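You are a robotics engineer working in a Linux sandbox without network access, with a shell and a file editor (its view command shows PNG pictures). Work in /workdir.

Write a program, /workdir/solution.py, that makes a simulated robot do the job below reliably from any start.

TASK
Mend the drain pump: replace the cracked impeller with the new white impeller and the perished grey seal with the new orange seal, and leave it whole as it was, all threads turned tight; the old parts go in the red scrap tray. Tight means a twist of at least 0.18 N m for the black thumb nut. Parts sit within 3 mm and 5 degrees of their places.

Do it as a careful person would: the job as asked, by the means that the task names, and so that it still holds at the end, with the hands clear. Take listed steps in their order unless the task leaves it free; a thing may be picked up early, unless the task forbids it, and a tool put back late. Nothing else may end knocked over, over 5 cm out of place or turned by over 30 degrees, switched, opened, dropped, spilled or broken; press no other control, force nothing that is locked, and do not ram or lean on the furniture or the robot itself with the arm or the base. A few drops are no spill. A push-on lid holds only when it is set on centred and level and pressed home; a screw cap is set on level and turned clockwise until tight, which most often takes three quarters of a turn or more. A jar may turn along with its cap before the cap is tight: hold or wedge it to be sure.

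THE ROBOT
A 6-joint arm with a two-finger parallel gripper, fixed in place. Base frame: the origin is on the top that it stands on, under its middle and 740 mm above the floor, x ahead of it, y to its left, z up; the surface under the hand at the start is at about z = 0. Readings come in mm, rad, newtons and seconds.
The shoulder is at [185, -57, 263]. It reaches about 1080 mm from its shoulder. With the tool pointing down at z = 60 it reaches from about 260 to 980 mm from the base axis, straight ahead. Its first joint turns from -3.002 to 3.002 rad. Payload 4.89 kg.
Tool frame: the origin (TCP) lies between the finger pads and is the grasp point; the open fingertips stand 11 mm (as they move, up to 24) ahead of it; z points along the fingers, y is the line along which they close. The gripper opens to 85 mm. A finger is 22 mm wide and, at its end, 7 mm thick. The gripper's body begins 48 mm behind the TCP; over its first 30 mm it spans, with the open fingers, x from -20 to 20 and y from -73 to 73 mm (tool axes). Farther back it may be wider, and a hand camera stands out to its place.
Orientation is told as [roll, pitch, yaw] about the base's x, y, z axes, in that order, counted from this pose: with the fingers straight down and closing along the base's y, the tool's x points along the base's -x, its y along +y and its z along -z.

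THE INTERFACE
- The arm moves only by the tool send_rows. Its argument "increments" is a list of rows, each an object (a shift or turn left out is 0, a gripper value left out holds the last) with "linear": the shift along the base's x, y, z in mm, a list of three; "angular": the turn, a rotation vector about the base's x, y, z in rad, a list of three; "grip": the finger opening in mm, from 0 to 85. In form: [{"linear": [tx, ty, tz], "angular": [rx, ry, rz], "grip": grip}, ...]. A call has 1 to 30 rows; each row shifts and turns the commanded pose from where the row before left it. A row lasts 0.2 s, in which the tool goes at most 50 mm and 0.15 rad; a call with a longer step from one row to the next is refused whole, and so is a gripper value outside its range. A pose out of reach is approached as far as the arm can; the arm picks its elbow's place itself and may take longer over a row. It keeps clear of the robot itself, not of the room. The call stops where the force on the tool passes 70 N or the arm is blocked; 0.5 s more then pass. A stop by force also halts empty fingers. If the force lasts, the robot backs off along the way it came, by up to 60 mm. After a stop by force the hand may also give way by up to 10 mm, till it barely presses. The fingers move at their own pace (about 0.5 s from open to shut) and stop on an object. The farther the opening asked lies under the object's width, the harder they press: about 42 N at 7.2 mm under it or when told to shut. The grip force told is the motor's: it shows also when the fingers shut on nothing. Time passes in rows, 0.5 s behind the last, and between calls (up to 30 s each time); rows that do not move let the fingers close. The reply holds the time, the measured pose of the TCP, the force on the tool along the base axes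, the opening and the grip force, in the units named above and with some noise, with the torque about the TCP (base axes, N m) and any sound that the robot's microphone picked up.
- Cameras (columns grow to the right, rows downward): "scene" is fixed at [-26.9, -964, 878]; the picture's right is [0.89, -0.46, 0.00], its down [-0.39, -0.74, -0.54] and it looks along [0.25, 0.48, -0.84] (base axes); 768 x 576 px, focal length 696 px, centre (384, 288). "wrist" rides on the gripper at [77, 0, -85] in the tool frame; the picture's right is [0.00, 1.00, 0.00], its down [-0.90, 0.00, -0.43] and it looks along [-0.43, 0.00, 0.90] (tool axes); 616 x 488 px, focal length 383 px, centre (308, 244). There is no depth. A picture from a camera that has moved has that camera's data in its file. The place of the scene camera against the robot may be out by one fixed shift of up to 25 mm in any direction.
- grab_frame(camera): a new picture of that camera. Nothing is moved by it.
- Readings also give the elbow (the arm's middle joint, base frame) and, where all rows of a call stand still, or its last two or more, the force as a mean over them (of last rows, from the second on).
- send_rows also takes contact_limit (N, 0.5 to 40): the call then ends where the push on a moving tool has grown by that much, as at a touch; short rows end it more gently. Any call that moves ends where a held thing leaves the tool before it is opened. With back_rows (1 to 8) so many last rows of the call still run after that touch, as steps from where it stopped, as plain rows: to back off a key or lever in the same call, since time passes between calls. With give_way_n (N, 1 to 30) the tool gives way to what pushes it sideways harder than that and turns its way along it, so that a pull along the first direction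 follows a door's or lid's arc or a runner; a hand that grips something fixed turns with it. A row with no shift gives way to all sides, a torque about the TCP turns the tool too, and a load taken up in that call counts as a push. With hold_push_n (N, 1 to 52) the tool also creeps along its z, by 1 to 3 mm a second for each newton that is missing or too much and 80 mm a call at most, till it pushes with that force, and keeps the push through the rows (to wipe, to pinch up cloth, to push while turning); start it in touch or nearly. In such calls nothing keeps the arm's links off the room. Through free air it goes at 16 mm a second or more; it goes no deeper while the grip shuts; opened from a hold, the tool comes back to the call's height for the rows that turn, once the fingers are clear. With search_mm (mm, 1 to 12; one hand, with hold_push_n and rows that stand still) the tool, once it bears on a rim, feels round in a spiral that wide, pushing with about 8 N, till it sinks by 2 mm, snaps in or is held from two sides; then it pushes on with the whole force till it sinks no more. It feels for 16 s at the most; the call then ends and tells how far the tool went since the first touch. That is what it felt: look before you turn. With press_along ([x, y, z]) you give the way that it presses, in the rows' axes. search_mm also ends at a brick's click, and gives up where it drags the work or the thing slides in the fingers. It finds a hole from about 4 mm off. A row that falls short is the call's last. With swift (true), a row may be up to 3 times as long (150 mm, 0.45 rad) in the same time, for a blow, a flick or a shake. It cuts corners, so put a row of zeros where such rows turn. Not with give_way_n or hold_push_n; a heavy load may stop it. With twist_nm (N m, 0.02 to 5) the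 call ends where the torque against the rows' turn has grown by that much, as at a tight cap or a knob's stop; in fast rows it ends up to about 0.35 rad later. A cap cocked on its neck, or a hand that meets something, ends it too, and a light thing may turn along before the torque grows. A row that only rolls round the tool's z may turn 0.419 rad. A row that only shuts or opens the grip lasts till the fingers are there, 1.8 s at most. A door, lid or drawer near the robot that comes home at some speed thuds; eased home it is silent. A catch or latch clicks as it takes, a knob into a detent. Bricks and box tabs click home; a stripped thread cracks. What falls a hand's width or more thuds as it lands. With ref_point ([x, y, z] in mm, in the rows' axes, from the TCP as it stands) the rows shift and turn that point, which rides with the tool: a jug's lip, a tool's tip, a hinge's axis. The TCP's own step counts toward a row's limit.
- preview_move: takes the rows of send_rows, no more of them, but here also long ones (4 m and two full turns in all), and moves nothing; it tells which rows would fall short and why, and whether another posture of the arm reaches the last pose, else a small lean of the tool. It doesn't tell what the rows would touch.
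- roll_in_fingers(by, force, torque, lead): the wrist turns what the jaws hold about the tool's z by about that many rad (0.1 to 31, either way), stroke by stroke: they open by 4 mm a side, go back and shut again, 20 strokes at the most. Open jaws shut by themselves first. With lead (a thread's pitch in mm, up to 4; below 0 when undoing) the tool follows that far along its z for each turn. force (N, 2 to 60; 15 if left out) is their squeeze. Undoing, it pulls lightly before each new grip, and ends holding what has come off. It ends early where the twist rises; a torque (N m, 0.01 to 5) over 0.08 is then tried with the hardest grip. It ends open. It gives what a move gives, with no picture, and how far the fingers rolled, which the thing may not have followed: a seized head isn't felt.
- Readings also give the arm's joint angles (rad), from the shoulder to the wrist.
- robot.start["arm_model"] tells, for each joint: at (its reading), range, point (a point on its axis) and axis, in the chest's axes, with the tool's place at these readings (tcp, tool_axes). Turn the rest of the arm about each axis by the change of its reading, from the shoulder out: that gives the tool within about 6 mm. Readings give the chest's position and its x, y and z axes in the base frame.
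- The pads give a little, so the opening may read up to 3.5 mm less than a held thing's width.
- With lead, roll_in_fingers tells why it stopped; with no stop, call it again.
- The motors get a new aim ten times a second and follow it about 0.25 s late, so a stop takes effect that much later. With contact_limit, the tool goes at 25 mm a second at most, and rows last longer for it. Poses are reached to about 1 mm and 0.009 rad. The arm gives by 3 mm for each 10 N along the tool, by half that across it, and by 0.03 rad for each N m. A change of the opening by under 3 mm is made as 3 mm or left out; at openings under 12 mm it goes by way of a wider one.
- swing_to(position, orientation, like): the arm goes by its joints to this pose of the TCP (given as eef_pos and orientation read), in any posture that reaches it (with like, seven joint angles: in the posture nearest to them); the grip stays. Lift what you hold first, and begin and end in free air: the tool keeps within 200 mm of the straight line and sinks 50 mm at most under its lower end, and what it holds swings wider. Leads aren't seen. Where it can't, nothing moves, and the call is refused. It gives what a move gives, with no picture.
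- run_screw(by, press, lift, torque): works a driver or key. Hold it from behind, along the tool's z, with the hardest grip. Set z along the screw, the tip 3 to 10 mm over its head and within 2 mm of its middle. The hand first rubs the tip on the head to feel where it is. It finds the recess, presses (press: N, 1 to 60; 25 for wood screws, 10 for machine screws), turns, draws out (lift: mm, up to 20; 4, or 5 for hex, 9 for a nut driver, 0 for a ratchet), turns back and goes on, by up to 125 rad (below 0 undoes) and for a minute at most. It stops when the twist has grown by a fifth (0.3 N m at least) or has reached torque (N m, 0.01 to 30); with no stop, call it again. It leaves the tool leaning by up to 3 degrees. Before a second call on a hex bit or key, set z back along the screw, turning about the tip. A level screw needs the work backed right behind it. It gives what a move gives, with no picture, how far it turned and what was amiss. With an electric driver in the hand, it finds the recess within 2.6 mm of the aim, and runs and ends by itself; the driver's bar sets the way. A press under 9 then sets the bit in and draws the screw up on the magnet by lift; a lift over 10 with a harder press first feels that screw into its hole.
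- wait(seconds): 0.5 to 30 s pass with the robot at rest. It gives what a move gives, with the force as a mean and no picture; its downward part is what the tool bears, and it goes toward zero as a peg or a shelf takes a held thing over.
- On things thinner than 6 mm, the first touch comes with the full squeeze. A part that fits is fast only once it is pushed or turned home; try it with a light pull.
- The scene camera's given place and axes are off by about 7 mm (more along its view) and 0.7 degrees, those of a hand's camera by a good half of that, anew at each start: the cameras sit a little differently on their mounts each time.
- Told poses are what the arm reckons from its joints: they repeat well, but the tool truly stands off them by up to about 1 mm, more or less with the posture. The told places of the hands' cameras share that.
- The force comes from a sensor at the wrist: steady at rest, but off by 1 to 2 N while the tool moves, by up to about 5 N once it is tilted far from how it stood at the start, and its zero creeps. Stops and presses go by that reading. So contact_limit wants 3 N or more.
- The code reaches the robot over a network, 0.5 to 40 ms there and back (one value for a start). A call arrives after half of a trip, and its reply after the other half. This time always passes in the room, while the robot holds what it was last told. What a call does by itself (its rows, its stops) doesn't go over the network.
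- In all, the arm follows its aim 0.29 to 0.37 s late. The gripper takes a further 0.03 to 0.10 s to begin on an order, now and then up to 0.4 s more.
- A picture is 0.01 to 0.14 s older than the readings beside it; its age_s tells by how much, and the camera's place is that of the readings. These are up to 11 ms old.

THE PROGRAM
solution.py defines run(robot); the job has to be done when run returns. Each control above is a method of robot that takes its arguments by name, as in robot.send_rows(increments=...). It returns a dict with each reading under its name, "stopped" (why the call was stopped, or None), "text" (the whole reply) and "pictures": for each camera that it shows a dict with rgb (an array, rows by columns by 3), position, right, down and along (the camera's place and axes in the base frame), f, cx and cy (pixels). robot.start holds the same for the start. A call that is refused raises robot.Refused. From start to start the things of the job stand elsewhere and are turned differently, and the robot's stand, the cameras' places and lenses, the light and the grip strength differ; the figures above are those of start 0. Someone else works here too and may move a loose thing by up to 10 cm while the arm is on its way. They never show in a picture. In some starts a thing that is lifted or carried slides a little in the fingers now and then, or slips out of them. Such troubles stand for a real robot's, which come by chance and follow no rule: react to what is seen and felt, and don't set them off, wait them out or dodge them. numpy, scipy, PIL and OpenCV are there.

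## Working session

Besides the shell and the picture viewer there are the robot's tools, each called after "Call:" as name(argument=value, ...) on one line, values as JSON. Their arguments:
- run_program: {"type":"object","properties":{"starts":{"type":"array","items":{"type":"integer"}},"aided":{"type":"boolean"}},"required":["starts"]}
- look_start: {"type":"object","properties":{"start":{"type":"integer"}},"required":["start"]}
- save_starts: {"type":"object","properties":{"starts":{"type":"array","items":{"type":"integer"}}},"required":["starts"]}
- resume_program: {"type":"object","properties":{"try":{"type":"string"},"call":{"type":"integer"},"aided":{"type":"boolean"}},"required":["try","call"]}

Start 0 reads:
clock: 0.0
eef_pos: [-39.1, -537.0, 360.3]
orientation: [0.0, -0.002, -0.002]
contact_force: [0.0, 0.0, 0.1]
torque: [0.0, 0.0, 0.0]
grip_width: 85.1
grip_force: 0.0
joint angles: [-2.002, 0.11, 0.0, 1.676, 1.784, 1.569, -2.0]
elbow: [47.0, -45.1, 684.9]
chest position: [-0.0, -0.1, 263.0]
chest axes: [[1.0, -0.0003, 0.0], [0.0003, 1.0, 0.0], [0.0, 0.0, 1.0]]
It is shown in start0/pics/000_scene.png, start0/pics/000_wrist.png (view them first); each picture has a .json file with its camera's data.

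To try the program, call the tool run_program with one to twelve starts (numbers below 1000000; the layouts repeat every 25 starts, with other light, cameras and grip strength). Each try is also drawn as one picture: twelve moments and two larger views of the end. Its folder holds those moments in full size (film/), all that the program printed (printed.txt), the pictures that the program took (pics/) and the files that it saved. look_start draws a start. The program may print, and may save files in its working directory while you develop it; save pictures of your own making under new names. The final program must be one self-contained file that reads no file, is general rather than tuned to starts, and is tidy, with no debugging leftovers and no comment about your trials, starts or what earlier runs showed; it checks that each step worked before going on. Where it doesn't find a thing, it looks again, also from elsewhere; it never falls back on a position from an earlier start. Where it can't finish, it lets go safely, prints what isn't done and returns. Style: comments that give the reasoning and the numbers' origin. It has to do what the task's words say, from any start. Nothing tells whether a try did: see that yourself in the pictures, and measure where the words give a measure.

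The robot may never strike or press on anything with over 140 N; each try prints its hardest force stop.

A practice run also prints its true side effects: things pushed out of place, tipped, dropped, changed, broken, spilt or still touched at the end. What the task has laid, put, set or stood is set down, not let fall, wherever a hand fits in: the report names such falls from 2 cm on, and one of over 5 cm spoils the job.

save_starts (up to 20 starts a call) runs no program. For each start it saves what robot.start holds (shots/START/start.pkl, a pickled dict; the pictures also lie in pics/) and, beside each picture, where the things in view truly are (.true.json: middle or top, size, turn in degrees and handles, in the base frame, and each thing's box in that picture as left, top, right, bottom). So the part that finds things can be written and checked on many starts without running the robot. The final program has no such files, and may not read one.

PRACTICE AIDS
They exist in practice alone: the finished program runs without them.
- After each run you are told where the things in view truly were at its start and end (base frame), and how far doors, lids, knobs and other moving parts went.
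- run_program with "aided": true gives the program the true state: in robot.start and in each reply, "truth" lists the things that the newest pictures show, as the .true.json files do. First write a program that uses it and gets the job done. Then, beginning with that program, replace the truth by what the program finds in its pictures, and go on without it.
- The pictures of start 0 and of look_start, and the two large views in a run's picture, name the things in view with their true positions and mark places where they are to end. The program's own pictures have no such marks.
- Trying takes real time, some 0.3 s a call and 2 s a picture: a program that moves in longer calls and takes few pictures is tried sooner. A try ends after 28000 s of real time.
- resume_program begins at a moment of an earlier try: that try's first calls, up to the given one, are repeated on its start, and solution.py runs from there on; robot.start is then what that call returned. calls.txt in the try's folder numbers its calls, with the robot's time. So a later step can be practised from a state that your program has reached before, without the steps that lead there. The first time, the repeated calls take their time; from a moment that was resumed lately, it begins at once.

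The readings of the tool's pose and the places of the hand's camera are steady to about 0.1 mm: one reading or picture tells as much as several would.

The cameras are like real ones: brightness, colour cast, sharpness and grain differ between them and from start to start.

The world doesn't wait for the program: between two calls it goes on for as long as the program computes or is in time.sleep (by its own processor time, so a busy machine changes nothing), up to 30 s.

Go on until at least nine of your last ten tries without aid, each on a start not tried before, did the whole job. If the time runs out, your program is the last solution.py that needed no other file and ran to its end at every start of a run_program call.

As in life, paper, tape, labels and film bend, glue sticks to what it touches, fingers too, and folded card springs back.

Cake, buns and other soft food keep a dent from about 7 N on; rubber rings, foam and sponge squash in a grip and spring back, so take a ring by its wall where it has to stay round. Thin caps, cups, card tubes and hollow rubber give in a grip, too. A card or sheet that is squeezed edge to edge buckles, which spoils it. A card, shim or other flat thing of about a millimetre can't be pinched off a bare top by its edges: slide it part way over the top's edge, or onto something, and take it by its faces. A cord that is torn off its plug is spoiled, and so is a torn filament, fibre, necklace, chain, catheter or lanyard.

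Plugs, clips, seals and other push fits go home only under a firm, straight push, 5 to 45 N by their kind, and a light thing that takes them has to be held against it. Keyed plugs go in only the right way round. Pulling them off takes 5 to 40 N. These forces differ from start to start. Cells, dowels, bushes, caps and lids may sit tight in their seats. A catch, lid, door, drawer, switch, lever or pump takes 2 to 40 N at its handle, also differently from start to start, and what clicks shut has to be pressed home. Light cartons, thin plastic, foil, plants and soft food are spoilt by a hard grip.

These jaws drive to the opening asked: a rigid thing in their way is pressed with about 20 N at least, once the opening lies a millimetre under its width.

```bash
cd /workdir; ls -laR . | head -50; cat start0/pics/*.json; nproc; free -g; python3 -c "import cv2, scipy, numpy; print(cv2.__version__, scipy.__version__, numpy.__version__)"
```

```text
.:
total 16
drwxr-xr-x  4 agent agent 4096 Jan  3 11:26 .
drwxr-xr-x 22 root  root  4096 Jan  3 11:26 ..
drwxr-xr-x  2 agent agent 4096 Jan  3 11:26 pics
drwxr-xr-x  3 agent agent 4096 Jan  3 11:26 start0

./pics:
total 8
drwxr-xr-x 2 agent agent 4096 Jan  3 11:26 .
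drwxr-xr-x 4 agent agent 4096 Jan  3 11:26 ..

./start0:
total 12
drwxr-xr-x 3 agent agent 4096 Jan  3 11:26 .
drwxr-xr-x 4 agent agent 4096 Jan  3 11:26 ..
drwxr-xr-x 2 agent agent 4096 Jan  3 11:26 pics

./start0/pics:
total 1052
drwxr-xr-x 2 agent agent   4096 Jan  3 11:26 .
drwxr-xr-x 3 agent agent   4096 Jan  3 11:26 ..
-rw-r--r-- 1 agent agent    195 Jan  1  1970 000_scene.json
-rw-r--r-- 1 agent agent 654958 Jan  1  1970 000_scene.png
-rw-r--r-- 1 agent agent    195 Jan  1  1970 000_wrist.json
-rw-r--r-- 1 agent agent 403765 Jan  1  1970 000_wrist.png
{"position": [-26.9, -964.0, 878.0], "right": [0.8865, -0.4628, 0.0], "down": [-0.3882, -0.7436, -0.5444], "along": [0.252, 0.4826, -0.8388], "f": 696.4, "cx": 384.0, "cy": 288.0, "age_s": 0.036}{"position": [-115.5, -537.5, 443.9], "right": [0.0019, 1.0, 0.0002], "down": [0.9021, -0.0018, 0.4314], "along": [0.4314, -0.0006, -0.9021], "f": 382.7, "cx": 308.0, "cy": 244.0, "age_s": 0.033}2
               total        used        free      shared  buff/cache   available
Mem:               3           0           3           0           0           3
Swap:              0           0           0
4.12.0 1.16.1 2.3.5
```

View /workdir/start0/pics/000_scene.png

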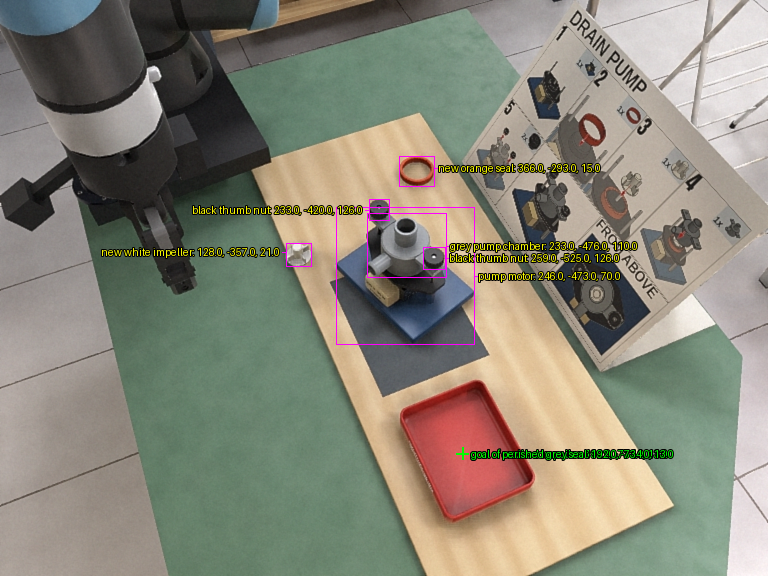

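View /workdir/start0/pics/000_wrist.png

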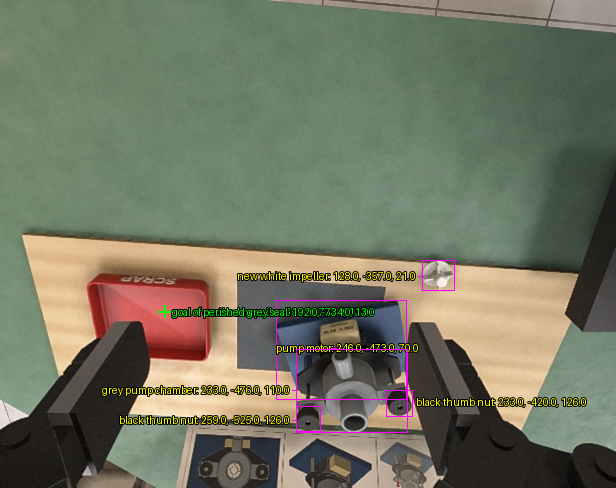

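Call:
save_starts(starts=[0,1,2,3,4,5,6,7,8,9,10,11,12])

```text
shots/0: start.pkl, pics/000_scene.true.json, pics/000_wrist.true.json
shots/1: start.pkl, pics/000_scene.true.json, pics/000_wrist.true.json
shots/2: start.pkl, pics/000_scene.true.json, pics/000_wrist.true.json
shots/3: start.pkl, pics/000_scene.true.json, pics/000_wrist.true.json
shots/4: start.pkl, pics/000_scene.true.json, pics/000_wrist.true.json
shots/5: start.pkl, pics/000_scene.true.json, pics/000_wrist.true.json
shots/6: start.pkl, pics/000_scene.true.json, pics/000_wrist.true.json
shots/7: start.pkl, pics/000_scene.true.json, pics/000_wrist.true.json
shots/8: start.pkl, pics/000_scene.true.json, pics/000_wrist.true.json
shots/9: start.pkl, pics/000_scene.true.json, pics/000_wrist.true.json
shots/10: start.pkl, pics/000_scene.true.json, pics/000_wrist.true.json
shots/11: start.pkl, pics/000_scene.true.json, pics/000_wrist.true.json
shots/12: start.pkl, pics/000_scene.true.json, pics/000_wrist.true.json
```

Call:
look_start(start=1)

```text
clock: 0.0
eef_pos: [457.6, -329.5, 326.8]
orientation: [0.002, 0.0, 0.002]
contact_force: [-0.3, 0.0, -0.1]
torque: [0.0, -0.05, 0.0]
grip_width: 85.2
grip_force: 0.1
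joint angles: [-0.955, 0.059, 0.0, 1.819, 1.876, 1.571, -0.955]
elbow: [80.1, -17.1, 687.0]
chest position: [0.1, -0.1, 262.9]
chest axes: [[1.0, 0.0, 0.0], [0.0, 1.0, 0.0], [0.0, 0.0, 1.0]]
pictures: runs/002_start1/pics/000_scene.png, runs/002_start1/pics/000_wrist.png
```

```bash
cd /workdir; ls -R shots/0 runs; cat shots/0/pics/*.true.json; python3 -c "
import pickle
s=pickle.load(open('shots/0/start.pkl','rb'))
for k,v in s.items():
    if k=='pictures':
        for c,p in v.items(): print(c,{a:(b.shape if hasattr(b,'shape') and b.ndim==3 else b) for a,b in p.items()})
    else: print(k,v)
"
```

```text
runs:
002_start1

runs/002_start1:
pics

runs/002_start1/pics:
000_scene.json
000_scene.png
000_wrist.json
000_wrist.png

shots/0:
pics
start.pkl

shots/0/pics:
000_scene.json
000_scene.png
000_scene.true.json
000_wrist.json
000_wrist.png
000_wrist.true.json
{"time_s": 0.0, "things": [{"name": "pump motor", "centre": [246.0, -473.0, 70.0], "size": [170.0, 120.0, 122.0], "yaw": -76.0, "tilt": 0, "foot_top_z": [9.0, 131.0], "box": [336, 207, 474, 344]}, {"name": "new orange seal", "centre": [366.0, -293.0, 15.0], "size": [56.0, 56.0, 12.0], "yaw": -47.0, "tilt": 0, "foot_top_z": [9.0, 21.0], "box": [399, 156, 434, 186]}, {"name": "grey pump chamber", "centre": [233.0, -476.0, 110.0], "size": [132.0, 93.0, 70.0], "yaw": -76.0, "tilt": 0, "foot_top_z": [75.0, 145.0], "box": [367, 213, 446, 277]}, {"name": "new white impeller", "centre": [128.0, -357.0, 21.0], "size": [38.0, 38.0, 24.0], "yaw": -79.0, "tilt": 0, "foot_top_z": [9.0, 34.0], "box": [286, 243, 311, 266]}, {"name": "black thumb nut", "centre": [233.0, -420.0, 126.0], "size": [27.0, 27.0, 18.0], "yaw": -76.0, "tilt": 0, "foot_top_z": [117.0, 135.0], "box": [369, 199, 389, 220]}, {"name": "black thumb nut", "centre":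 [259.0, -525.0, 126.0], "size": [27.0, 27.0, 18.0], "yaw": -76.0, "tilt": 0, "foot_top_z": [117.0, 135.0], "box": [423, 247, 445, 269]}, {"name": "tray", "top": [192.0, -734.0, 13.0], "size": [144.0, 114.0], "yaw": -94.0}]}{"time_s": 0.0, "things": [{"name": "pump motor", "centre": [246.0, -473.0, 70.0], "size": [170.0, 120.0, 122.0], "yaw": -76.0, "tilt": 0, "foot_top_z": [9.0, 131.0], "box": [276, 300, 406, 399]}, {"name": "new orange seal", "centre": [366.0, -293.0, 15.0], "size": [56.0, 56.0, 12.0], "yaw": -47.0, "tilt": 0, "foot_top_z": [9.0, 21.0]}, {"name": "grey pump chamber", "centre": [233.0, -476.0, 110.0], "size": [132.0, 93.0, 70.0], "yaw": -76.0, "tilt": 0, "foot_top_z": [75.0, 145.0], "box": [296, 349, 407, 432]}, {"name": "new white impeller", "centre": [128.0, -357.0, 21.0], "size": [38.0, 38.0, 24.0], "yaw": -79.0, "tilt": 0, "foot_top_z": [9.0, 34.0], "box": [422, 260, 454, 290]}, {"name": "black thumb nut", "centre": [233.0, -420.0, 126.0], "size": [27.0, 27.0, 18.0], "yaw": -76.0, "tilt": 0, "foot_top_z": [117.0, 135.0], "box": [386, 390, 412, 416]}, {"name": "black thumb nut", "centre": [259.0, -525.0, 126.0], "size": [27.0, 27.0, 18.0], "yaw": -76.0, "tilt": 0, "foot_top_z": [117.0, 135.0], "box": [296, 406, 320, 431]}, {"name": "tray", "top": [192.0, -734.0, 13.0], "size": [144.0, 114.0], "yaw": -94.0}]}stopped None
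text clock: 0.0
eef_pos: [-39.1, -537.0, 360.3]
orientation: [0.0, -0.002, -0.002]
contact_force: [0.0, 0.0, 0.1]
torque: [0.0, 0.0, 0.0]
grip_width: 85.1
grip_force: 0.0
joint angles: [-2.002, 0.11, 0.0, 1.676, 1.784, 1.569, -2.0]
elbow: [47.0, -45.1, 684.9]
chest position: [-0.0, -0.1, 263.0]
chest axes: [[1.0, -0.0003, 0.0], [0.0003, 1.0, 0.0], [0.0, 0.0, 1.0]]
clock 0.0
eef_pos [-39.1, -537.0, 360.3]
orientation [0.0, -0.002, -0.002]
contact_force [0.0, 0.0, 0.1]
torque [0.0, 0.0, 0.0]
grip_width 85.1
grip_force 0.0
joint angles [-2.002, 0.11, 0.0, 1.676, 1.784, 1.569, -2.0]
elbow [47.0, -45.1, 684.9]
chest position [-0.0, -0.1, 263.0]
chest axes [[1.0, -0.0003, 0.0], [0.0003, 1.0, 0.0], [0.0, 0.0, 1.0]]
scene {'position': array([ -26.9, -964. ,  878. ]), 'right': array([ 0.8865, -0.4628,  0.    ]), 'down': array([-0.3882, -0.7436, -0.5444]), 'along': array([ 0.252 ,  0.4826, -0.8388]), 'f': 696.4, 'cx': 384.0, 'cy': 288.0, 'age_s': 0.036, 'rgb': (576, 768, 3)}
wrist {'position': array([-115.5, -537.5,  443.9]), 'right': array([1.9e-03, 1.0e+00, 2.0e-04]), 'down': array([ 0.9021, -0.0018,  0.4314]), 'along': array([ 4.314e-01, -6.000e-04, -9.021e-01]), 'f': 382.7, 'cx': 308.0, 'cy': 244.0, 'age_s': 0.033, 'rgb': (488, 616, 3)}
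arm_model {'at': [-2.00154, 0.10943, 0.0, 1.67552, 1.78408, 1.5687, -1.99962], 'range': [[-2.96706, 2.96706], [-1.65806, 1.95477], [0.0, 0.0], [0.03491, 2.86234], [-1.15192, 4.76475], [-2.96706, 2.96706], [-3.05433, 3.05433]], 'point': [[60.0, 0.0, 0.0], [185.4, -57.6, 0.0], [185.4, -57.6, 0.0], [47.0, -45.1, 422.5], [-113.0, -393.1, 339.2], [2.4, -446.2, 339.2], [-39.1, -537.1, 239.2]], 'axis': [[0.0, 0.0, 1.0], [0.9086, -0.4176, 0.0], [0.0, 0.0, 0.0], [0.9086, -0.4176, 0.0], [-0.9086, 0.4176, 0.0], [0.4176, 0.9086, 0.0008], [0.0022, -0.0002, -1.0]], 'slides': [False, False, False, False, False, False, False], 'tcp': [-38.8, -537.1, 97.1], 'tool_axes': [[-1.0, 0.002, -0.0022], [0.002, 1.0, -0.0002], [0.0022, -0.0002, -1.0]]}
```

View /workdir/runs/002_start1/pics/000_scene.png

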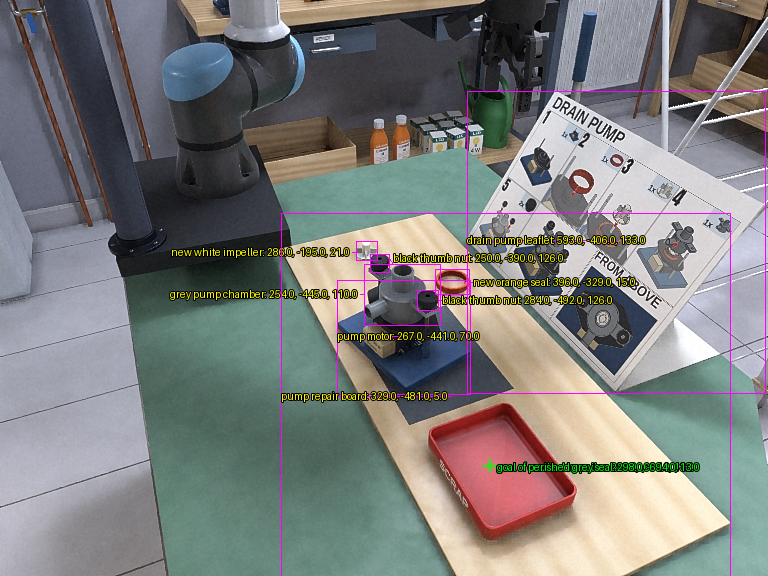

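View /workdir/runs/002_start1/pics/000_wrist.png

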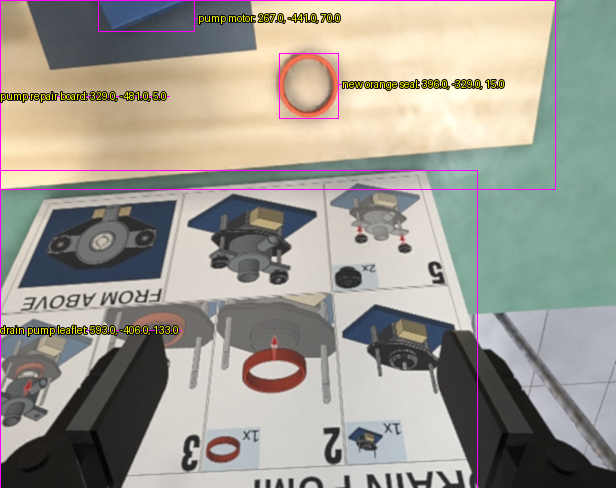

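Call:
save_starts(starts=[13,14,15,16,17,18,19,20,21,22,23,24])

```text
shots/13: start.pkl, pics/000_scene.true.json, pics/000_wrist.true.json
shots/14: start.pkl, pics/000_scene.true.json, pics/000_wrist.true.json
shots/15: start.pkl, pics/000_scene.true.json, pics/000_wrist.true.json
shots/16: start.pkl, pics/000_scene.true.json, pics/000_wrist.true.json
shots/17: start.pkl, pics/000_scene.true.json, pics/000_wrist.true.json
shots/18: start.pkl, pics/000_scene.true.json, pics/000_wrist.true.json
shots/19: start.pkl, pics/000_scene.true.json, pics/000_wrist.true.json
shots/20: start.pkl, pics/000_scene.true.json, pics/000_wrist.true.json
shots/21: start.pkl, pics/000_scene.true.json, pics/000_wrist.true.json
shots/22: start.pkl, pics/000_scene.true.json, pics/000_wrist.true.json
shots/23: start.pkl, pics/000_scene.true.json, pics/000_wrist.true.json
shots/24: start.pkl, pics/000_scene.true.json, pics/000_wrist.true.json
```

```bash
cd /workdir; python3 -c "
import pickle, json, numpy as np, cv2
ims=[];ws=[]
for i in range(25):
    s=pickle.load(open(f'shots/{i}/start.pkl','rb'))
    t=json.load(open(f'shots/{i}/pics/000_scene.true.json'))
    print(i,'tcp',s['eef_pos'],s['orientation'],'cam',s['pictures']['scene']['position'],s['pictures']['scene']['f'],s['pictures']['wrist']['f'], s['arm_model']['point'][:2], s['chest position'])
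    for th in t['things']:
        print('    ',th['name'],th.get('centre',th.get('top')),th['size'],th['yaw'],th.get('tilt'),th.get('foot_top_z'))
    ims.append(cv2.resize(s['pictures']['scene']['rgb'][:,:,::-1],(384,288),interpolation=cv2.INTER_AREA))
    ws.append(cv2.resize(s['pictures']['wrist']['rgb'][:,:,::-1],(308,244),interpolation=cv2.INTER_AREA))
cv2.imwrite('pics/all_scene.png',np.vstack([np.hstack(ims[r*5:r*5+5]) for r in range(5)]))
cv2.imwrite('pics/all_wrist.png',np.vstack([np.hstack(ws[r*5:r*5+5]) for r in range(5)]))
"
```

```text
0 tcp [-39.1, -537.0, 360.3] [0.0, -0.002, -0.002] cam [ -26.9 -964.   878. ] 696.4 382.7 [[60.0, 0.0, 0.0], [185.4, -57.6, 0.0]] [-0.0, -0.1, 263.0]
     pump motor [246.0, -473.0, 70.0] [170.0, 120.0, 122.0] -76.0 0 [9.0, 131.0]
     new orange seal [366.0, -293.0, 15.0] [56.0, 56.0, 12.0] -47.0 0 [9.0, 21.0]
     grey pump chamber [233.0, -476.0, 110.0] [132.0, 93.0, 70.0] -76.0 0 [75.0, 145.0]
     new white impeller [128.0, -357.0, 21.0] [38.0, 38.0, 24.0] -79.0 0 [9.0, 34.0]
     black thumb nut [233.0, -420.0, 126.0] [27.0, 27.0, 18.0] -76.0 0 [117.0, 135.0]
     black thumb nut [259.0, -525.0, 126.0] [27.0, 27.0, 18.0] -76.0 0 [117.0, 135.0]
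     tray [192.0, -734.0, 13.0] [144.0, 114.0] -94.0 None None
1 tcp [457.6, -329.5, 326.8] [0.002, 0.0, 0.002] cam [   35.5 -1096.9   648.3] 616.3 382.7 [[60.0, 0.0, 0.0], [172.6, 79.8, 0.0]] [0.1, -0.1, 262.9]
     pump motor [267.0, -441.0, 70.0] [170.0, 120.0, 122.0] -72.0 0 [9.0, 131.0]
     new orange seal [396.0, -329.0, 15.0] [56.0, 56.0, 12.0] 28.0 0 [9.0, 21.0]
     grey pump chamber [254.0, -445.0, 110.0] [132.0, 93.0, 70.0] -72.0 0 [75.0, 145.0]
     new white impeller [286.0, -195.0, 21.0] [38.0, 38.0, 24.0] 70.0 0 [9.0, 34.0]
     black thumb nut [250.0, -390.0, 126.0] [27.0, 27.0, 18.0] -72.0 0 [117.0, 135.0]
     black thumb nut [284.0, -492.0, 126.0] [27.0, 27.0, 18.0] -72.0 0 [117.0, 135.0]
     tray [298.0, -694.0, 13.0] [144.0, 114.0] -85.0 None None
     drain pump leaflet [593.0, -406.0, 133.0] [420.0, 193.0, 265.0] -85.0 0 [0.0, 265.0]
     pump repair board [329.0, -481.0, 5.0] [740.0, 310.0, 9.0] -85.0 0 [0.0, 9.0]
2 tcp [-191.1, -751.8, 379.5] [0.0, -0.001, 0.0] cam [ -64.6 -992.5  906.5] 775.5 382.7 [[60.0, 0.0, 0.0], [181.6, -65.3, 0.0]] [-0.0, 0.1, 263.0]
     pump motor [292.0, -550.0, 70.0] [170.0, 120.0, 122.0] -60.0 0 [9.0, 131.0]
     new orange seal [335.0, -393.0, 15.0] [56.0, 56.0, 12.0] -142.0 0 [9.0, 21.0]
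     grey pump chamber [280.0, -557.0, 110.0] [132.0, 93.0, 70.0] -60.0 0 [75.0, 145.0]
     new white impeller [215.0, -262.0, 21.0] [38.0, 38.0, 24.0] -56.0 0 [9.0, 34.0]
     black thumb nut [265.0, -504.0, 126.0] [27.0, 27.0, 18.0] -60.0 0 [117.0, 135.0]
     black thumb nut [319.0, -597.0, 126.0] [27.0, 27.0, 18.0] -60.0 0 [117.0, 135.0]
     tray [240.0, -754.0, 13.0] [144.0, 114.0] -91.0 None None
3 tcp [-257.7, -732.0, 431.0] [0.0, 0.002, 0.0] cam [ -543.8 -1120.7  1088.4] 791.3 382.7 [[60.0, 0.0, 0.0], [175.6, -75.4, 0.0]] [-0.0, 0.1, 263.1]
     pump motor [266.0, -504.0, 70.0] [170.0, 120.0, 122.0] -108.0 0 [9.0, 131.0]
     new orange seal [340.0, -340.0, 15.0] [56.0, 56.0, 12.0] -110.0 0 [9.0, 21.0]
     grey pump chamber [253.0, -500.0, 110.0] [132.0, 93.0, 70.0] -108.0 0 [75.0, 145.0]
     new white impeller [190.0, -361.0, 21.0] [38.0, 38.0, 24.0] -116.0 0 [9.0, 34.0]
     black thumb nut [283.0, -452.0, 126.0] [27.0, 27.0, 18.0] -108.0 0 [117.0, 135.0]
     black thumb nut [250.0, -555.0, 126.0] [27.0, 27.0, 18.0] -108.0 0 [117.0, 135.0]
     tray [216.0, -738.0, 13.0] [144.0, 114.0] -94.0 None None
4 tcp [523.3, 295.5, 328.0] [0.0, -0.002, 0.002] cam [ 658.1 -161.6  343.7] 730.6 382.7 [[60.0, 0.0, 0.0], [16.4, 130.9, 0.0]] [-0.0, 0.1, 263.0]
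     pump motor [224.0, 478.0, 70.0] [170.0, 120.0, 122.0] 110.0 0 [9.0, 131.0]
     new orange seal [212.0, 278.0, 15.0] [56.0, 56.0, 12.0] 69.0 0 [9.0, 21.0]
     grey pump chamber [237.0, 482.0, 110.0] [132.0, 93.0, 70.0] 110.0 0 [75.0, 145.0]
     new white impeller [309.0, 310.0, 21.0] [38.0, 38.0, 24.0] -157.0 0 [9.0, 34.0]
     black thumb nut [243.0, 427.0, 126.0] [27.0, 27.0, 18.0] 110.0 0 [117.0, 135.0]
     black thumb nut [205.0, 528.0, 126.0] [27.0, 27.0, 18.0] 110.0 0 [117.0, 135.0]
     tray [285.0, 676.0, 13.0] [144.0, 114.0] 95.0 None None
5 tcp [170.1, -441.1, 417.8] [0.0, 0.0, 0.0] cam [-107.7   41.3  630.2] 739.5 382.7 [[60.0, 0.0, 0.0], [197.8, -7.5, 0.0]] [0.1, 0.1, 263.1]
     pump motor [295.0, -431.0, 70.0] [170.0, 120.0, 122.0] -66.0 0 [9.0, 131.0]
     new orange seal [323.0, -270.0, 15.0] [56.0, 56.0, 12.0] -19.0 0 [9.0, 21.0]
     grey pump chamber [283.0, -436.0, 110.0] [132.0, 93.0, 70.0] -66.0 0 [75.0, 145.0]
     new white impeller [242.0, -281.0, 21.0] [38.0, 38.0, 24.0] 1.0 0 [9.0, 34.0]
     black thumb nut [273.0, -382.0, 126.0] [27.0, 27.0, 18.0] -66.0 0 [117.0, 135.0]
     black thumb nut [318.0, -480.0, 126.0] [27.0, 27.0, 18.0] -66.0 0 [117.0, 135.0]
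     perished grey seal [295.0, -431.0, 81.0] [56.0, 56.0, 12.0] -66.0 0 [75.0, 87.0]
     tray [299.0, -641.0, 13.0] [144.0, 114.0] -161.0 None None
     pump repair board [332.0, -486.0, 5.0] [740.0, 310.0, 9.0] -85.0 0 [0.0, 9.0]
6 tcp [251.1, -586.0, 352.7] [0.0, 0.0, 0.002] cam [ -227.5 -1034.3   480.9] 692.4 382.7 [[60.0, 0.0, 0.0], [197.4, 13.2, 0.0]] [-0.0, -0.0, 262.9]
     pump motor [304.0, -432.0, 70.0] [170.0, 120.0, 122.0] -133.0 0 [9.0, 131.0]
     new orange seal [358.0, -267.0, 15.0] [56.0, 56.0, 12.0] 151.0 0 [9.0, 21.0]
     grey pump chamber [294.0, -423.0, 110.0] [132.0, 93.0, 70.0] -133.0 0 [75.0, 145.0]
     new white impeller [218.0, -256.0, 21.0] [38.0, 38.0, 24.0] 110.0 0 [9.0, 34.0]
     black thumb nut [341.0, -392.0, 126.0] [27.0, 27.0, 18.0] -133.0 0 [117.0, 135.0]
     black thumb nut [267.0, -471.0, 126.0] [27.0, 27.0, 18.0] -133.0 0 [117.0, 135.0]
     tray [270.0, -693.0, 13.0] [144.0, 114.0] -91.0 None None
     red scrap tray [270.0, -693.0, 23.0] [150.0, 120.0, 28.0] -91.0 0 [9.0, 37.0]
     pump repair board [322.0, -483.0, 5.0] [740.0, 310.0, 9.0] -91.0 0 [0.0, 9.0]
7 tcp [96.7, -587.6, 355.7] [0.0, 0.0, 0.0] cam [   6.2 -932.6  824.8] 655.6 382.7 [[60.0, 0.0, 0.0], [196.1, -23.0, 0.0]] [0.1, -0.0, 263.0]
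     pump motor [291.0, -440.0, 70.0] [170.0, 120.0, 122.0] -75.0 0 [9.0, 131.0]
     new orange seal [325.0, -283.0, 15.0] [56.0, 56.0, 12.0] 109.0 0 [9.0, 21.0]
     grey pump chamber [278.0, -443.0, 110.0] [132.0, 93.0, 70.0] -75.0 0 [75.0, 145.0]
     new white impeller [166.0, -534.0, 21.0] [38.0, 38.0, 24.0] -28.0 0 [9.0, 34.0]
     black thumb nut [277.0, -388.0, 126.0] [27.0, 27.0, 18.0] -75.0 0 [117.0, 135.0]
     black thumb nut [305.0, -492.0, 126.0] [27.0, 27.0, 18.0] -75.0 0 [117.0, 135.0]
     tray [253.0, -703.0, 13.0] [144.0, 114.0] -89.0 None None
     red scrap tray [253.0, -703.0, 23.0] [150.0, 120.0, 28.0] -89.0 0 [9.0, 37.0]
     pump repair board [300.0, -493.0, 5.0] [740.0, 310.0, 9.0] -89.0 0 [0.0, 9.0]
8 tcp [214.6, -403.0, 394.4] [0.0, 0.0, 0.0] cam [-210.7 -915.9  806.2] 690.4 382.7 [[60.0, 0.0, 0.0], [197.8, 7.0, 0.0]] [0.2, -0.0, 262.9]
     pump motor [238.0, -534.0, 70.0] [170.0, 120.0, 122.0] -107.0 0 [9.0, 131.0]
     new orange seal [322.0, -377.0, 15.0] [56.0, 56.0, 12.0] 37.0 0 [9.0, 21.0]
     grey pump chamber [225.0, -530.0, 110.0] [132.0, 93.0, 70.0] -107.0 0 [75.0, 145.0]
     new white impeller [143.0, -309.0, 21.0] [38.0, 38.0, 24.0] 140.0 0 [9.0, 34.0]
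     black thumb nut [254.0, -482.0, 126.0] [27.0, 27.0, 18.0] -107.0 0 [117.0, 135.0]
     black thumb nut [222.0, -586.0, 126.0] [27.0, 27.0, 18.0] -107.0 0 [117.0, 135.0]
     cracked impeller [238.0, -534.0, 100.0] [38.0, 38.0, 24.0] -107.0 0 [88.0, 113.0]
     perished grey seal [238.0, -534.0, 81.0] [56.0, 56.0, 12.0] -107.0 0 [75.0, 87.0]
     tray [155.0, -746.0, 13.0] [144.0, 114.0] -93.0 None None
     pump repair board [216.0, -539.0, 5.0] [740.0, 310.0, 9.0] -93.0 0 [0.0, 9.0]
     drain pump leaflet [498.0, -458.0, 133.0] [420.0, 193.0, 265.0] -92.0 0 [0.0, 265.0]
9 tcp [352.9, -453.4, 323.1] [0.0, 0.0, 0.002] cam [ -304.3 -1196.2   981.7] 791.3 382.7 [[60.0, 0.0, 0.0], [190.9, 43.8, 0.0]] [0.1, 0.1, 262.7]
     pump motor [328.0, -571.0, 70.0] [170.0, 120.0, 122.0] -97.0 0 [9.0, 131.0]
     new orange seal [357.0, -416.0, 15.0] [56.0, 56.0, 12.0] -43.0 0 [9.0, 21.0]
     grey pump chamber [314.0, -570.0, 110.0] [132.0, 93.0, 70.0] -97.0 0 [75.0, 145.0]
     new white impeller [174.0, -344.0, 21.0] [38.0, 38.0, 24.0] -145.0 0 [9.0, 34.0]
     black thumb nut [334.0, -518.0, 126.0] [27.0, 27.0, 18.0] -97.0 0 [117.0, 135.0]
     black thumb nut [321.0, -625.0, 126.0] [27.0, 27.0, 18.0] -97.0 0 [117.0, 135.0]
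     cracked impeller [328.0, -571.0, 100.0] [38.0, 38.0, 24.0] -97.0 0 [88.0, 113.0]
     perished grey seal [328.0, -571.0, 81.0] [56.0, 56.0, 12.0] -97.0 0 [75.0, 87.0]
     tray [199.0, -771.0, 13.0] [144.0, 114.0] -93.0 None None
     drain pump leaflet [548.0, -532.0, 133.0] [420.0, 193.0, 265.0] -95.0 0 [0.0, 265.0]
     pump repair board [259.0, -564.0, 5.0] [740.0, 310.0, 9.0] -93.0 0 [0.0, 9.0]
10 tcp [105.5, -533.0, 390.4] [0.0, 0.0, 0.0] cam [  -98.9 -1136.5   614.2] 649.9 382.7 [[60.0, 0.0, 0.0], [196.0, -23.2, 0.0]] [-0.1, -0.1, 263.0]
     pump motor [232.0, -447.0, 70.0] [170.0, 120.0, 122.0] -89.0 0 [9.0, 131.0]
     new orange seal [368.0, -440.0, 15.0] [56.0, 56.0, 12.0] -121.0 0 [9.0, 21.0]
     grey pump chamber [218.0, -448.0, 110.0] [132.0, 93.0, 70.0] -89.0 0 [75.0, 145.0]
     new white impeller [400.0, -210.0, 21.0] [38.0, 38.0, 24.0] 61.0 0 [9.0, 34.0]
     black thumb nut [231.0, -393.0, 126.0] [27.0, 27.0, 18.0] -89.0 0 [117.0, 135.0]
     black thumb nut [233.0, -501.0, 126.0] [27.0, 27.0, 18.0] -89.0 0 [117.0, 135.0]
     tray [211.0, -691.0, 13.0] [144.0, 114.0] -91.0 None None
     red scrap tray [211.0, -691.0, 23.0] [150.0, 120.0, 28.0] -91.0 0 [9.0, 37.0]
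     pump repair board [266.0, -482.0, 5.0] [740.0, 310.0, 9.0] -91.0 0 [0.0, 9.0]
11 tcp [-167.4, -757.8, 390.4] [0.002, 0.0, 0.0] cam [ -290.  -1383.3   916.3] 791.3 382.7 [[60.0, 0.0, 0.0], [183.5, -61.5, 0.0]] [-0.0, 0.0, 263.0]
     pump motor [266.0, -472.0, 70.0] [170.0, 120.0, 122.0] -59.0 0 [9.0, 131.0]
     new orange seal [249.0, -310.0, 15.0] [56.0, 56.0, 12.0] -120.0 0 [9.0, 21.0]
     grey pump chamber [255.0, -478.0, 110.0] [132.0, 93.0, 70.0] -59.0 0 [75.0, 145.0]
     new white impeller [123.0, -332.0, 21.0] [38.0, 38.0, 24.0] -37.0 0 [9.0, 34.0]
     black thumb nut [238.0, -425.0, 126.0] [27.0, 27.0, 18.0] -59.0 0 [117.0, 135.0]
     black thumb nut [294.0, -518.0, 126.0] [27.0, 27.0, 18.0] -59.0 0 [117.0, 135.0]
     tray [167.0, -683.0, 13.0] [144.0, 114.0] -93.0 None None
12 tcp [275.5, -372.0, 391.8] [0.002, 0.0, 0.0] cam [  665.3 -1216.8   979. ] 791.3 382.7 [[60.0, 0.0, 0.0], [195.0, 28.5, 0.0]] [0.0, 0.1, 262.7]
     pump motor [260.0, -481.0, 70.0] [170.0, 120.0, 122.0] 105.0 0 [9.0, 131.0]
     new orange seal [129.0, -652.0, 15.0] [56.0, 56.0, 12.0] -85.0 0 [9.0, 21.0]
     grey pump chamber [273.0, -477.0, 110.0] [132.0, 93.0, 70.0] 105.0 0 [75.0, 145.0]
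     new white impeller [380.0, -464.0, 21.0] [38.0, 38.0, 24.0] 71.0 0 [9.0, 34.0]
     black thumb nut [273.0, -533.0, 126.0] [27.0, 27.0, 18.0] 105.0 0 [117.0, 135.0]
     black thumb nut [246.0, -429.0, 126.0] [27.0, 27.0, 18.0] 105.0 0 [117.0, 135.0]
     cracked impeller [260.0, -481.0, 100.0] [38.0, 38.0, 24.0] 105.0 0 [88.0, 113.0]
     tray [302.0, -238.0, 13.0] [144.0, 114.0] 89.0 None None
     pump repair board [250.0, -448.0, 5.0] [740.0, 310.0, 9.0] 89.0 0 [0.0, 9.0]
     red scrap tray [302.0, -238.0, 23.0] [150.0, 120.0, 28.0] 89.0 0 [9.0, 37.0]
     drain pump leaflet [-24.0, -467.0, 133.0] [420.0, 193.0, 265.0] 89.0 0 [0.0, 265.0]
13 tcp [79.6, -486.9, 400.8] [-0.002, 0.0, 0.0] cam [ -165.4 -1112.3  1107. ] 791.3 382.7 [[60.0, 0.0, 0.0], [194.1, -32.5, 0.0]] [-0.0, 0.2, 263.0]
     pump motor [279.0, -423.0, 70.0] [170.0, 120.0, 122.0] -113.0 0 [9.0, 131.0]
     new orange seal [371.0, -241.0, 15.0] [56.0, 56.0, 12.0] 9.0 0 [9.0, 21.0]
     grey pump chamber [266.0, -418.0, 110.0] [132.0, 93.0, 70.0] -113.0 0 [75.0, 145.0]
     new white impeller [133.0, -392.0, 21.0] [38.0, 38.0, 24.0] -17.0 0 [9.0, 34.0]
     black thumb nut [300.0, -374.0, 126.0] [27.0, 27.0, 18.0] -113.0 0 [117.0, 135.0]
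     black thumb nut [257.0, -473.0, 126.0] [27.0, 27.0, 18.0] -113.0 0 [117.0, 135.0]
     tray [226.0, -691.0, 13.0] [144.0, 114.0] -88.0 None None
     pump repair board [270.0, -479.0, 5.0] [740.0, 310.0, 9.0] -88.0 0 [0.0, 9.0]
14 tcp [346.7, -491.8, 383.4] [0.0, 0.0, 0.002] cam [ 449.9 -819.8  687.1] 634.0 382.7 [[60.0, 0.0, 0.0], [192.2, 39.5, 0.0]] [0.1, 0.1, 263.1]
     pump motor [536.0, -176.0, 70.0] [170.0, 120.0, 122.0] -58.0 0 [9.0, 131.0]
     new orange seal [490.0, -13.0, 15.0] [56.0, 56.0, 12.0] -125.0 0 [9.0, 21.0]
     grey pump chamber [525.0, -183.0, 110.0] [132.0, 93.0, 70.0] -58.0 0 [75.0, 145.0]
     new white impeller [281.0, -46.0, 21.0] [38.0, 38.0, 24.0] -113.0 0 [9.0, 34.0]
     black thumb nut [508.0, -131.0, 126.0] [27.0, 27.0, 18.0] -58.0 0 [117.0, 135.0]
     black thumb nut [565.0, -222.0, 126.0] [27.0, 27.0, 18.0] -58.0 0 [117.0, 135.0]
     tray [431.0, -337.0, 13.0] [144.0, 114.0] 171.0 None None
     red scrap tray [431.0, -337.0, 23.0] [150.0, 120.0, 28.0] 171.0 0 [9.0, 37.0]
15 tcp [-26.1, -559.7, 338.6] [0.0, 0.0, 0.0] cam [ -132.9 -1002.2   773.1] 716.6 382.7 [[60.0, 0.0, 0.0], [187.6, -52.6, 0.0]] [-0.0, -0.0, 263.0]
     pump motor [167.0, -511.0, 70.0] [170.0, 120.0, 122.0] -84.0 0 [9.0, 131.0]
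     new orange seal [320.0, -468.0, 15.0] [56.0, 56.0, 12.0] 126.0 0 [9.0, 21.0]
     grey pump chamber [154.0, -512.0, 110.0] [132.0, 93.0, 70.0] -84.0 0 [75.0, 145.0]
     new white impeller [174.0, -244.0, 21.0] [38.0, 38.0, 24.0] 98.0 0 [9.0, 34.0]
     black thumb nut [161.0, -457.0, 126.0] [27.0, 27.0, 18.0] -84.0 0 [117.0, 135.0]
     black thumb nut [174.0, -564.0, 126.0] [27.0, 27.0, 18.0] -84.0 0 [117.0, 135.0]
     tray [175.0, -702.0, 13.0] [144.0, 114.0] -91.0 None None
     red scrap tray [175.0, -702.0, 23.0] [150.0, 120.0, 28.0] -91.0 0 [9.0, 37.0]
     pump repair board [230.0, -493.0, 5.0] [740.0, 310.0, 9.0] -91.0 0 [0.0, 9.0]
16 tcp [505.5, -244.5, 365.9] [-0.002, 0.0, 0.002] cam [ 518.3 -792.6  860.8] 700.9 382.7 [[60.0, 0.0, 0.0], [155.9, 99.3, 0.0]] [-0.1, -0.1, 262.9]
     pump motor [550.0, -291.0, 70.0] [170.0, 120.0, 122.0] -45.0 0 [9.0, 131.0]
     new orange seal [423.0, -89.0, 15.0] [56.0, 56.0, 12.0] -151.0 0 [9.0, 21.0]
     grey pump chamber [540.0, -300.0, 110.0] [132.0, 93.0, 70.0] -45.0 0 [75.0, 145.0]
     new white impeller [450.0, -405.0, 21.0] [38.0, 38.0, 24.0] 30.0 0 [9.0, 34.0]
     black thumb nut [511.0, -253.0, 126.0] [27.0, 27.0, 18.0] -45.0 0 [117.0, 135.0]
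     black thumb nut [588.0, -329.0, 126.0] [27.0, 27.0, 18.0] -45.0 0 [117.0, 135.0]
     cracked impeller [550.0, -291.0, 100.0] [38.0, 38.0, 24.0] -45.0 0 [88.0, 113.0]
     tray [586.0, -503.0, 13.0] [144.0, 114.0] -46.0 None None
     drain pump leaflet [630.0, -69.0, 133.0] [420.0, 193.0, 265.0] -47.0 0 [0.0, 265.0]
     pump repair board [477.0, -317.0, 5.0] [740.0, 310.0, 9.0] -46.0 0 [0.0, 9.0]
     red scrap tray [586.0, -503.0, 23.0] [150.0, 120.0, 28.0] -46.0 0 [9.0, 37.0]
17 tcp [176.8, -589.1, 420.2] [0.0, 0.0, 0.002] cam [  154.4 -1065.8   745.6] 623.7 382.7 [[60.0, 0.0, 0.0], [197.9, -4.0, 0.0]] [-0.0, 0.1, 262.9]
     pump motor [346.0, -428.0, 70.0] [170.0, 120.0, 122.0] -115.0 0 [9.0, 131.0]
     new orange seal [419.0, -228.0, 15.0] [56.0, 56.0, 12.0] 43.0 0 [9.0, 21.0]
     grey pump chamber [334.0, -423.0, 110.0] [132.0, 93.0, 70.0] -115.0 0 [75.0, 145.0]
     new white impeller [319.0, -199.0, 21.0] [38.0, 38.0, 24.0] 173.0 0 [9.0, 34.0]
     black thumb nut [369.0, -379.0, 126.0] [27.0, 27.0, 18.0] -115.0 0 [117.0, 135.0]
     black thumb nut [323.0, -477.0, 126.0] [27.0, 27.0, 18.0] -115.0 0 [117.0, 135.0]
     tray [297.0, -689.0, 13.0] [144.0, 114.0] -85.0 None None
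     red scrap tray [297.0, -689.0, 23.0] [150.0, 120.0, 28.0] -85.0 0 [9.0, 37.0]
18 tcp [506.7, -296.8, 340.1] [0.0, 0.0, 0.0] cam [ -62.2 -954.7  736.1] 632.7 382.7 [[60.0, 0.0, 0.0], [162.7, 92.2, 0.0]] [0.1, -0.0, 262.9]
     pump motor [325.0, -405.0, 70.0] [170.0, 120.0, 122.0] -106.0 0 [9.0, 131.0]
     new orange seal [410.0, -201.0, 15.0] [56.0, 56.0, 12.0] 89.0 0 [9.0, 21.0]
     grey pump chamber [312.0, -401.0, 110.0] [132.0, 93.0, 70.0] -106.0 0 [75.0, 145.0]
     new white impeller [296.0, -192.0, 21.0] [38.0, 38.0, 24.0] 110.0 0 [9.0, 34.0]
     black thumb nut [341.0, -353.0, 126.0] [27.0, 27.0, 18.0] -106.0 0 [117.0, 135.0]
     black thumb nut [310.0, -457.0, 126.0] [27.0, 27.0, 18.0] -106.0 0 [117.0, 135.0]
     tray [275.0, -672.0, 13.0] [144.0, 114.0] -86.0 None None
     drain pump leaflet [575.0, -409.0, 133.0] [420.0, 193.0, 265.0] -86.0 0 [0.0, 265.0]
     pump repair board [310.0, -458.0, 5.0] [740.0, 310.0, 9.0] -86.0 0 [0.0, 9.0]
19 tcp [129.2, -415.6, 378.8] [0.0, 0.0, 0.0] cam [    8.8 -1199.1   612.2] 641.2 382.7 [[60.0, 0.0, 0.0], [196.3, -21.8, 0.0]] [0.1, 0.0, 263.1]
     pump motor [322.0, -537.0, 70.0] [170.0, 120.0, 122.0] -64.0 0 [9.0, 131.0]
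     new orange seal [403.0, -336.0, 15.0] [56.0, 56.0, 12.0] -66.0 0 [9.0, 21.0]
     grey pump chamber [310.0, -543.0, 110.0] [132.0, 93.0, 70.0] -64.0 0 [75.0, 145.0]
     new white impeller [211.0, -377.0, 21.0] [38.0, 38.0, 24.0] 148.0 0 [9.0, 34.0]
     black thumb nut [298.0, -489.0, 126.0] [27.0, 27.0, 18.0] -64.0 0 [117.0, 135.0]
     black thumb nut [346.0, -586.0, 126.0] [27.0, 27.0, 18.0] -64.0 0 [117.0, 135.0]
     tray [275.0, -747.0, 13.0] [144.0, 114.0] -86.0 None None
     pump repair board [311.0, -534.0, 5.0] [740.0, 310.0, 9.0] -86.0 0 [0.0, 9.0]
20 tcp [487.7, -321.6, 417.8] [0.0, 0.0, 0.0] cam [ -5.8 170.8 584.2] 704.5 382.7 [[60.0, 0.0, 0.0], [167.9, 86.0, 0.0]] [-0.1, 0.2, 262.9]
     pump motor [294.0, -434.0, 70.0] [170.0, 120.0, 122.0] -72.0 0 [9.0, 131.0]
     new orange seal [306.0, -228.0, 15.0] [56.0, 56.0, 12.0] 84.0 0 [9.0, 21.0]
     grey pump chamber [281.0, -438.0, 110.0] [132.0, 93.0, 70.0] -72.0 0 [75.0, 145.0]
     new white impeller [145.0, -518.0, 21.0] [38.0, 38.0, 24.0] 17.0 0 [9.0, 34.0]
     black thumb nut [277.0, -382.0, 126.0] [27.0, 27.0, 18.0] -72.0 0 [117.0, 135.0]
     black thumb nut [310.0, -485.0, 126.0] [27.0, 27.0, 18.0] -72.0 0 [117.0, 135.0]
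     tray [242.0, -628.0, 13.0] [144.0, 114.0] 9.0 None None
     drain pump leaflet [547.0, -398.0, 133.0] [420.0, 193.0, 265.0] -86.0 0 [0.0, 265.0]
21 tcp [-135.8, -763.7, 336.6] [0.0, 0.0, 0.0] cam [-185.5 -956.3  829.2] 754.5 382.7 [[60.0, 0.0, 0.0], [185.9, -56.5, 0.0]] [-0.1, -0.0, 263.0]
     pump motor [325.0, -413.0, 70.0] [170.0, 120.0, 122.0] -94.0 0 [9.0, 131.0]
     new orange seal [338.0, -198.0, 15.0] [56.0, 56.0, 12.0] 42.0 0 [9.0, 21.0]
     grey pump chamber [312.0, -412.0, 110.0] [132.0, 93.0, 70.0] -94.0 0 [75.0, 145.0]
     new white impeller [155.0, -445.0, 21.0] [38.0, 38.0, 24.0] 16.0 0 [9.0, 34.0]
     black thumb nut [329.0, -359.0, 126.0] [27.0, 27.0, 18.0] -94.0 0 [117.0, 135.0]
     black thumb nut [322.0, -467.0, 126.0] [27.0, 27.0, 18.0] -94.0 0 [117.0, 135.0]
     tray [255.0, -664.0, 13.0] [144.0, 114.0] -86.0 None None
22 tcp [23.6, -548.7, 342.6] [0.002, 0.0, 0.0] cam [  80.6 -969.6  830.8] 693.2 382.7 [[60.0, 0.0, 0.0], [191.3, -42.4, 0.0]] [-0.2, 0.0, 262.9]
     pump motor [352.0, -441.0, 70.0] [170.0, 120.0, 122.0] -137.0 0 [9.0, 131.0]
     new orange seal [342.0, -235.0, 15.0] [56.0, 56.0, 12.0] 11.0 0 [9.0, 21.0]
     grey pump chamber [343.0, -431.0, 110.0] [132.0, 93.0, 70.0] -137.0 0 [75.0, 145.0]
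     new white impeller [202.0, -406.0, 21.0] [38.0, 38.0, 24.0] 112.0 0 [9.0, 34.0]
     black thumb nut [391.0, -404.0, 126.0] [27.0, 27.0, 18.0] -137.0 0 [117.0, 135.0]
     black thumb nut [313.0, -478.0, 126.0] [27.0, 27.0, 18.0] -137.0 0 [117.0, 135.0]
     tray [301.0, -668.0, 13.0] [144.0, 114.0] -85.0 None None
     red scrap tray [301.0, -668.0, 23.0] [150.0, 120.0, 28.0] -85.0 0 [9.0, 37.0]
23 tcp [482.0, -393.6, 339.7] [0.0, 0.0, 0.0] cam [ -285.  -1176.1   907.4] 791.3 382.7 [[60.0, 0.0, 0.0], [175.0, 76.3, 0.0]] [0.2, 0.2, 262.8]
     pump motor [262.0, -445.0, 70.0] [170.0, 120.0, 122.0] -98.0 0 [9.0, 131.0]
     new orange seal [359.0, -282.0, 15.0] [56.0, 56.0, 12.0] -151.0 0 [9.0, 21.0]
     grey pump chamber [249.0, -443.0, 110.0] [132.0, 93.0, 70.0] -98.0 0 [75.0, 145.0]
     new white impeller [306.0, -154.0, 21.0] [38.0, 38.0, 24.0] -22.0 0 [9.0, 34.0]
     black thumb nut [269.0, -392.0, 126.0] [27.0, 27.0, 18.0] -98.0 0 [117.0, 135.0]
     black thumb nut [255.0, -499.0, 126.0] [27.0, 27.0, 18.0] -98.0 0 [117.0, 135.0]
     tray [192.0, -641.0, 13.0] [144.0, 114.0] -93.0 None None
     drain pump leaflet [541.0, -468.0, 133.0] [420.0, 193.0, 265.0] -97.0 0 [0.0, 265.0]
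     pump repair board [254.0, -435.0, 5.0] [740.0, 310.0, 9.0] -93.0 0 [0.0, 9.0]
24 tcp [136.8, -515.6, 364.4] [-0.002, 0.0, -0.002] cam [  2.2  86.3 651.3] 791.3 382.7 [[60.0, 0.0, 0.0], [197.1, -15.4, 0.0]] [0.1, 0.0, 262.9]
     pump motor [289.0, -543.0, 70.0] [170.0, 120.0, 122.0] -82.0 0 [9.0, 131.0]
     new orange seal [408.0, -333.0, 15.0] [56.0, 56.0, 12.0] 26.0 0 [9.0, 21.0]
     grey pump chamber [276.0, -545.0, 110.0] [132.0, 93.0, 70.0] -82.0 0 [75.0, 145.0]
     new white impeller [141.0, -550.0, 21.0] [38.0, 38.0, 24.0] 120.0 0 [9.0, 34.0]
     black thumb nut [282.0, -490.0, 126.0] [27.0, 27.0, 18.0] -82.0 0 [117.0, 135.0]
     black thumb nut [296.0, -597.0, 126.0] [27.0, 27.0, 18.0] -82.0 0 [117.0, 135.0]
     tray [205.0, -750.0, 13.0] [144.0, 114.0] -95.0 None None
     pump repair board [273.0, -545.0, 5.0] [740.0, 310.0, 9.0] -95.0 0 [0.0, 9.0]
     red scrap tray [205.0, -750.0, 23.0] [150.0, 120.0, 28.0] -95.0 0 [9.0, 37.0]
```

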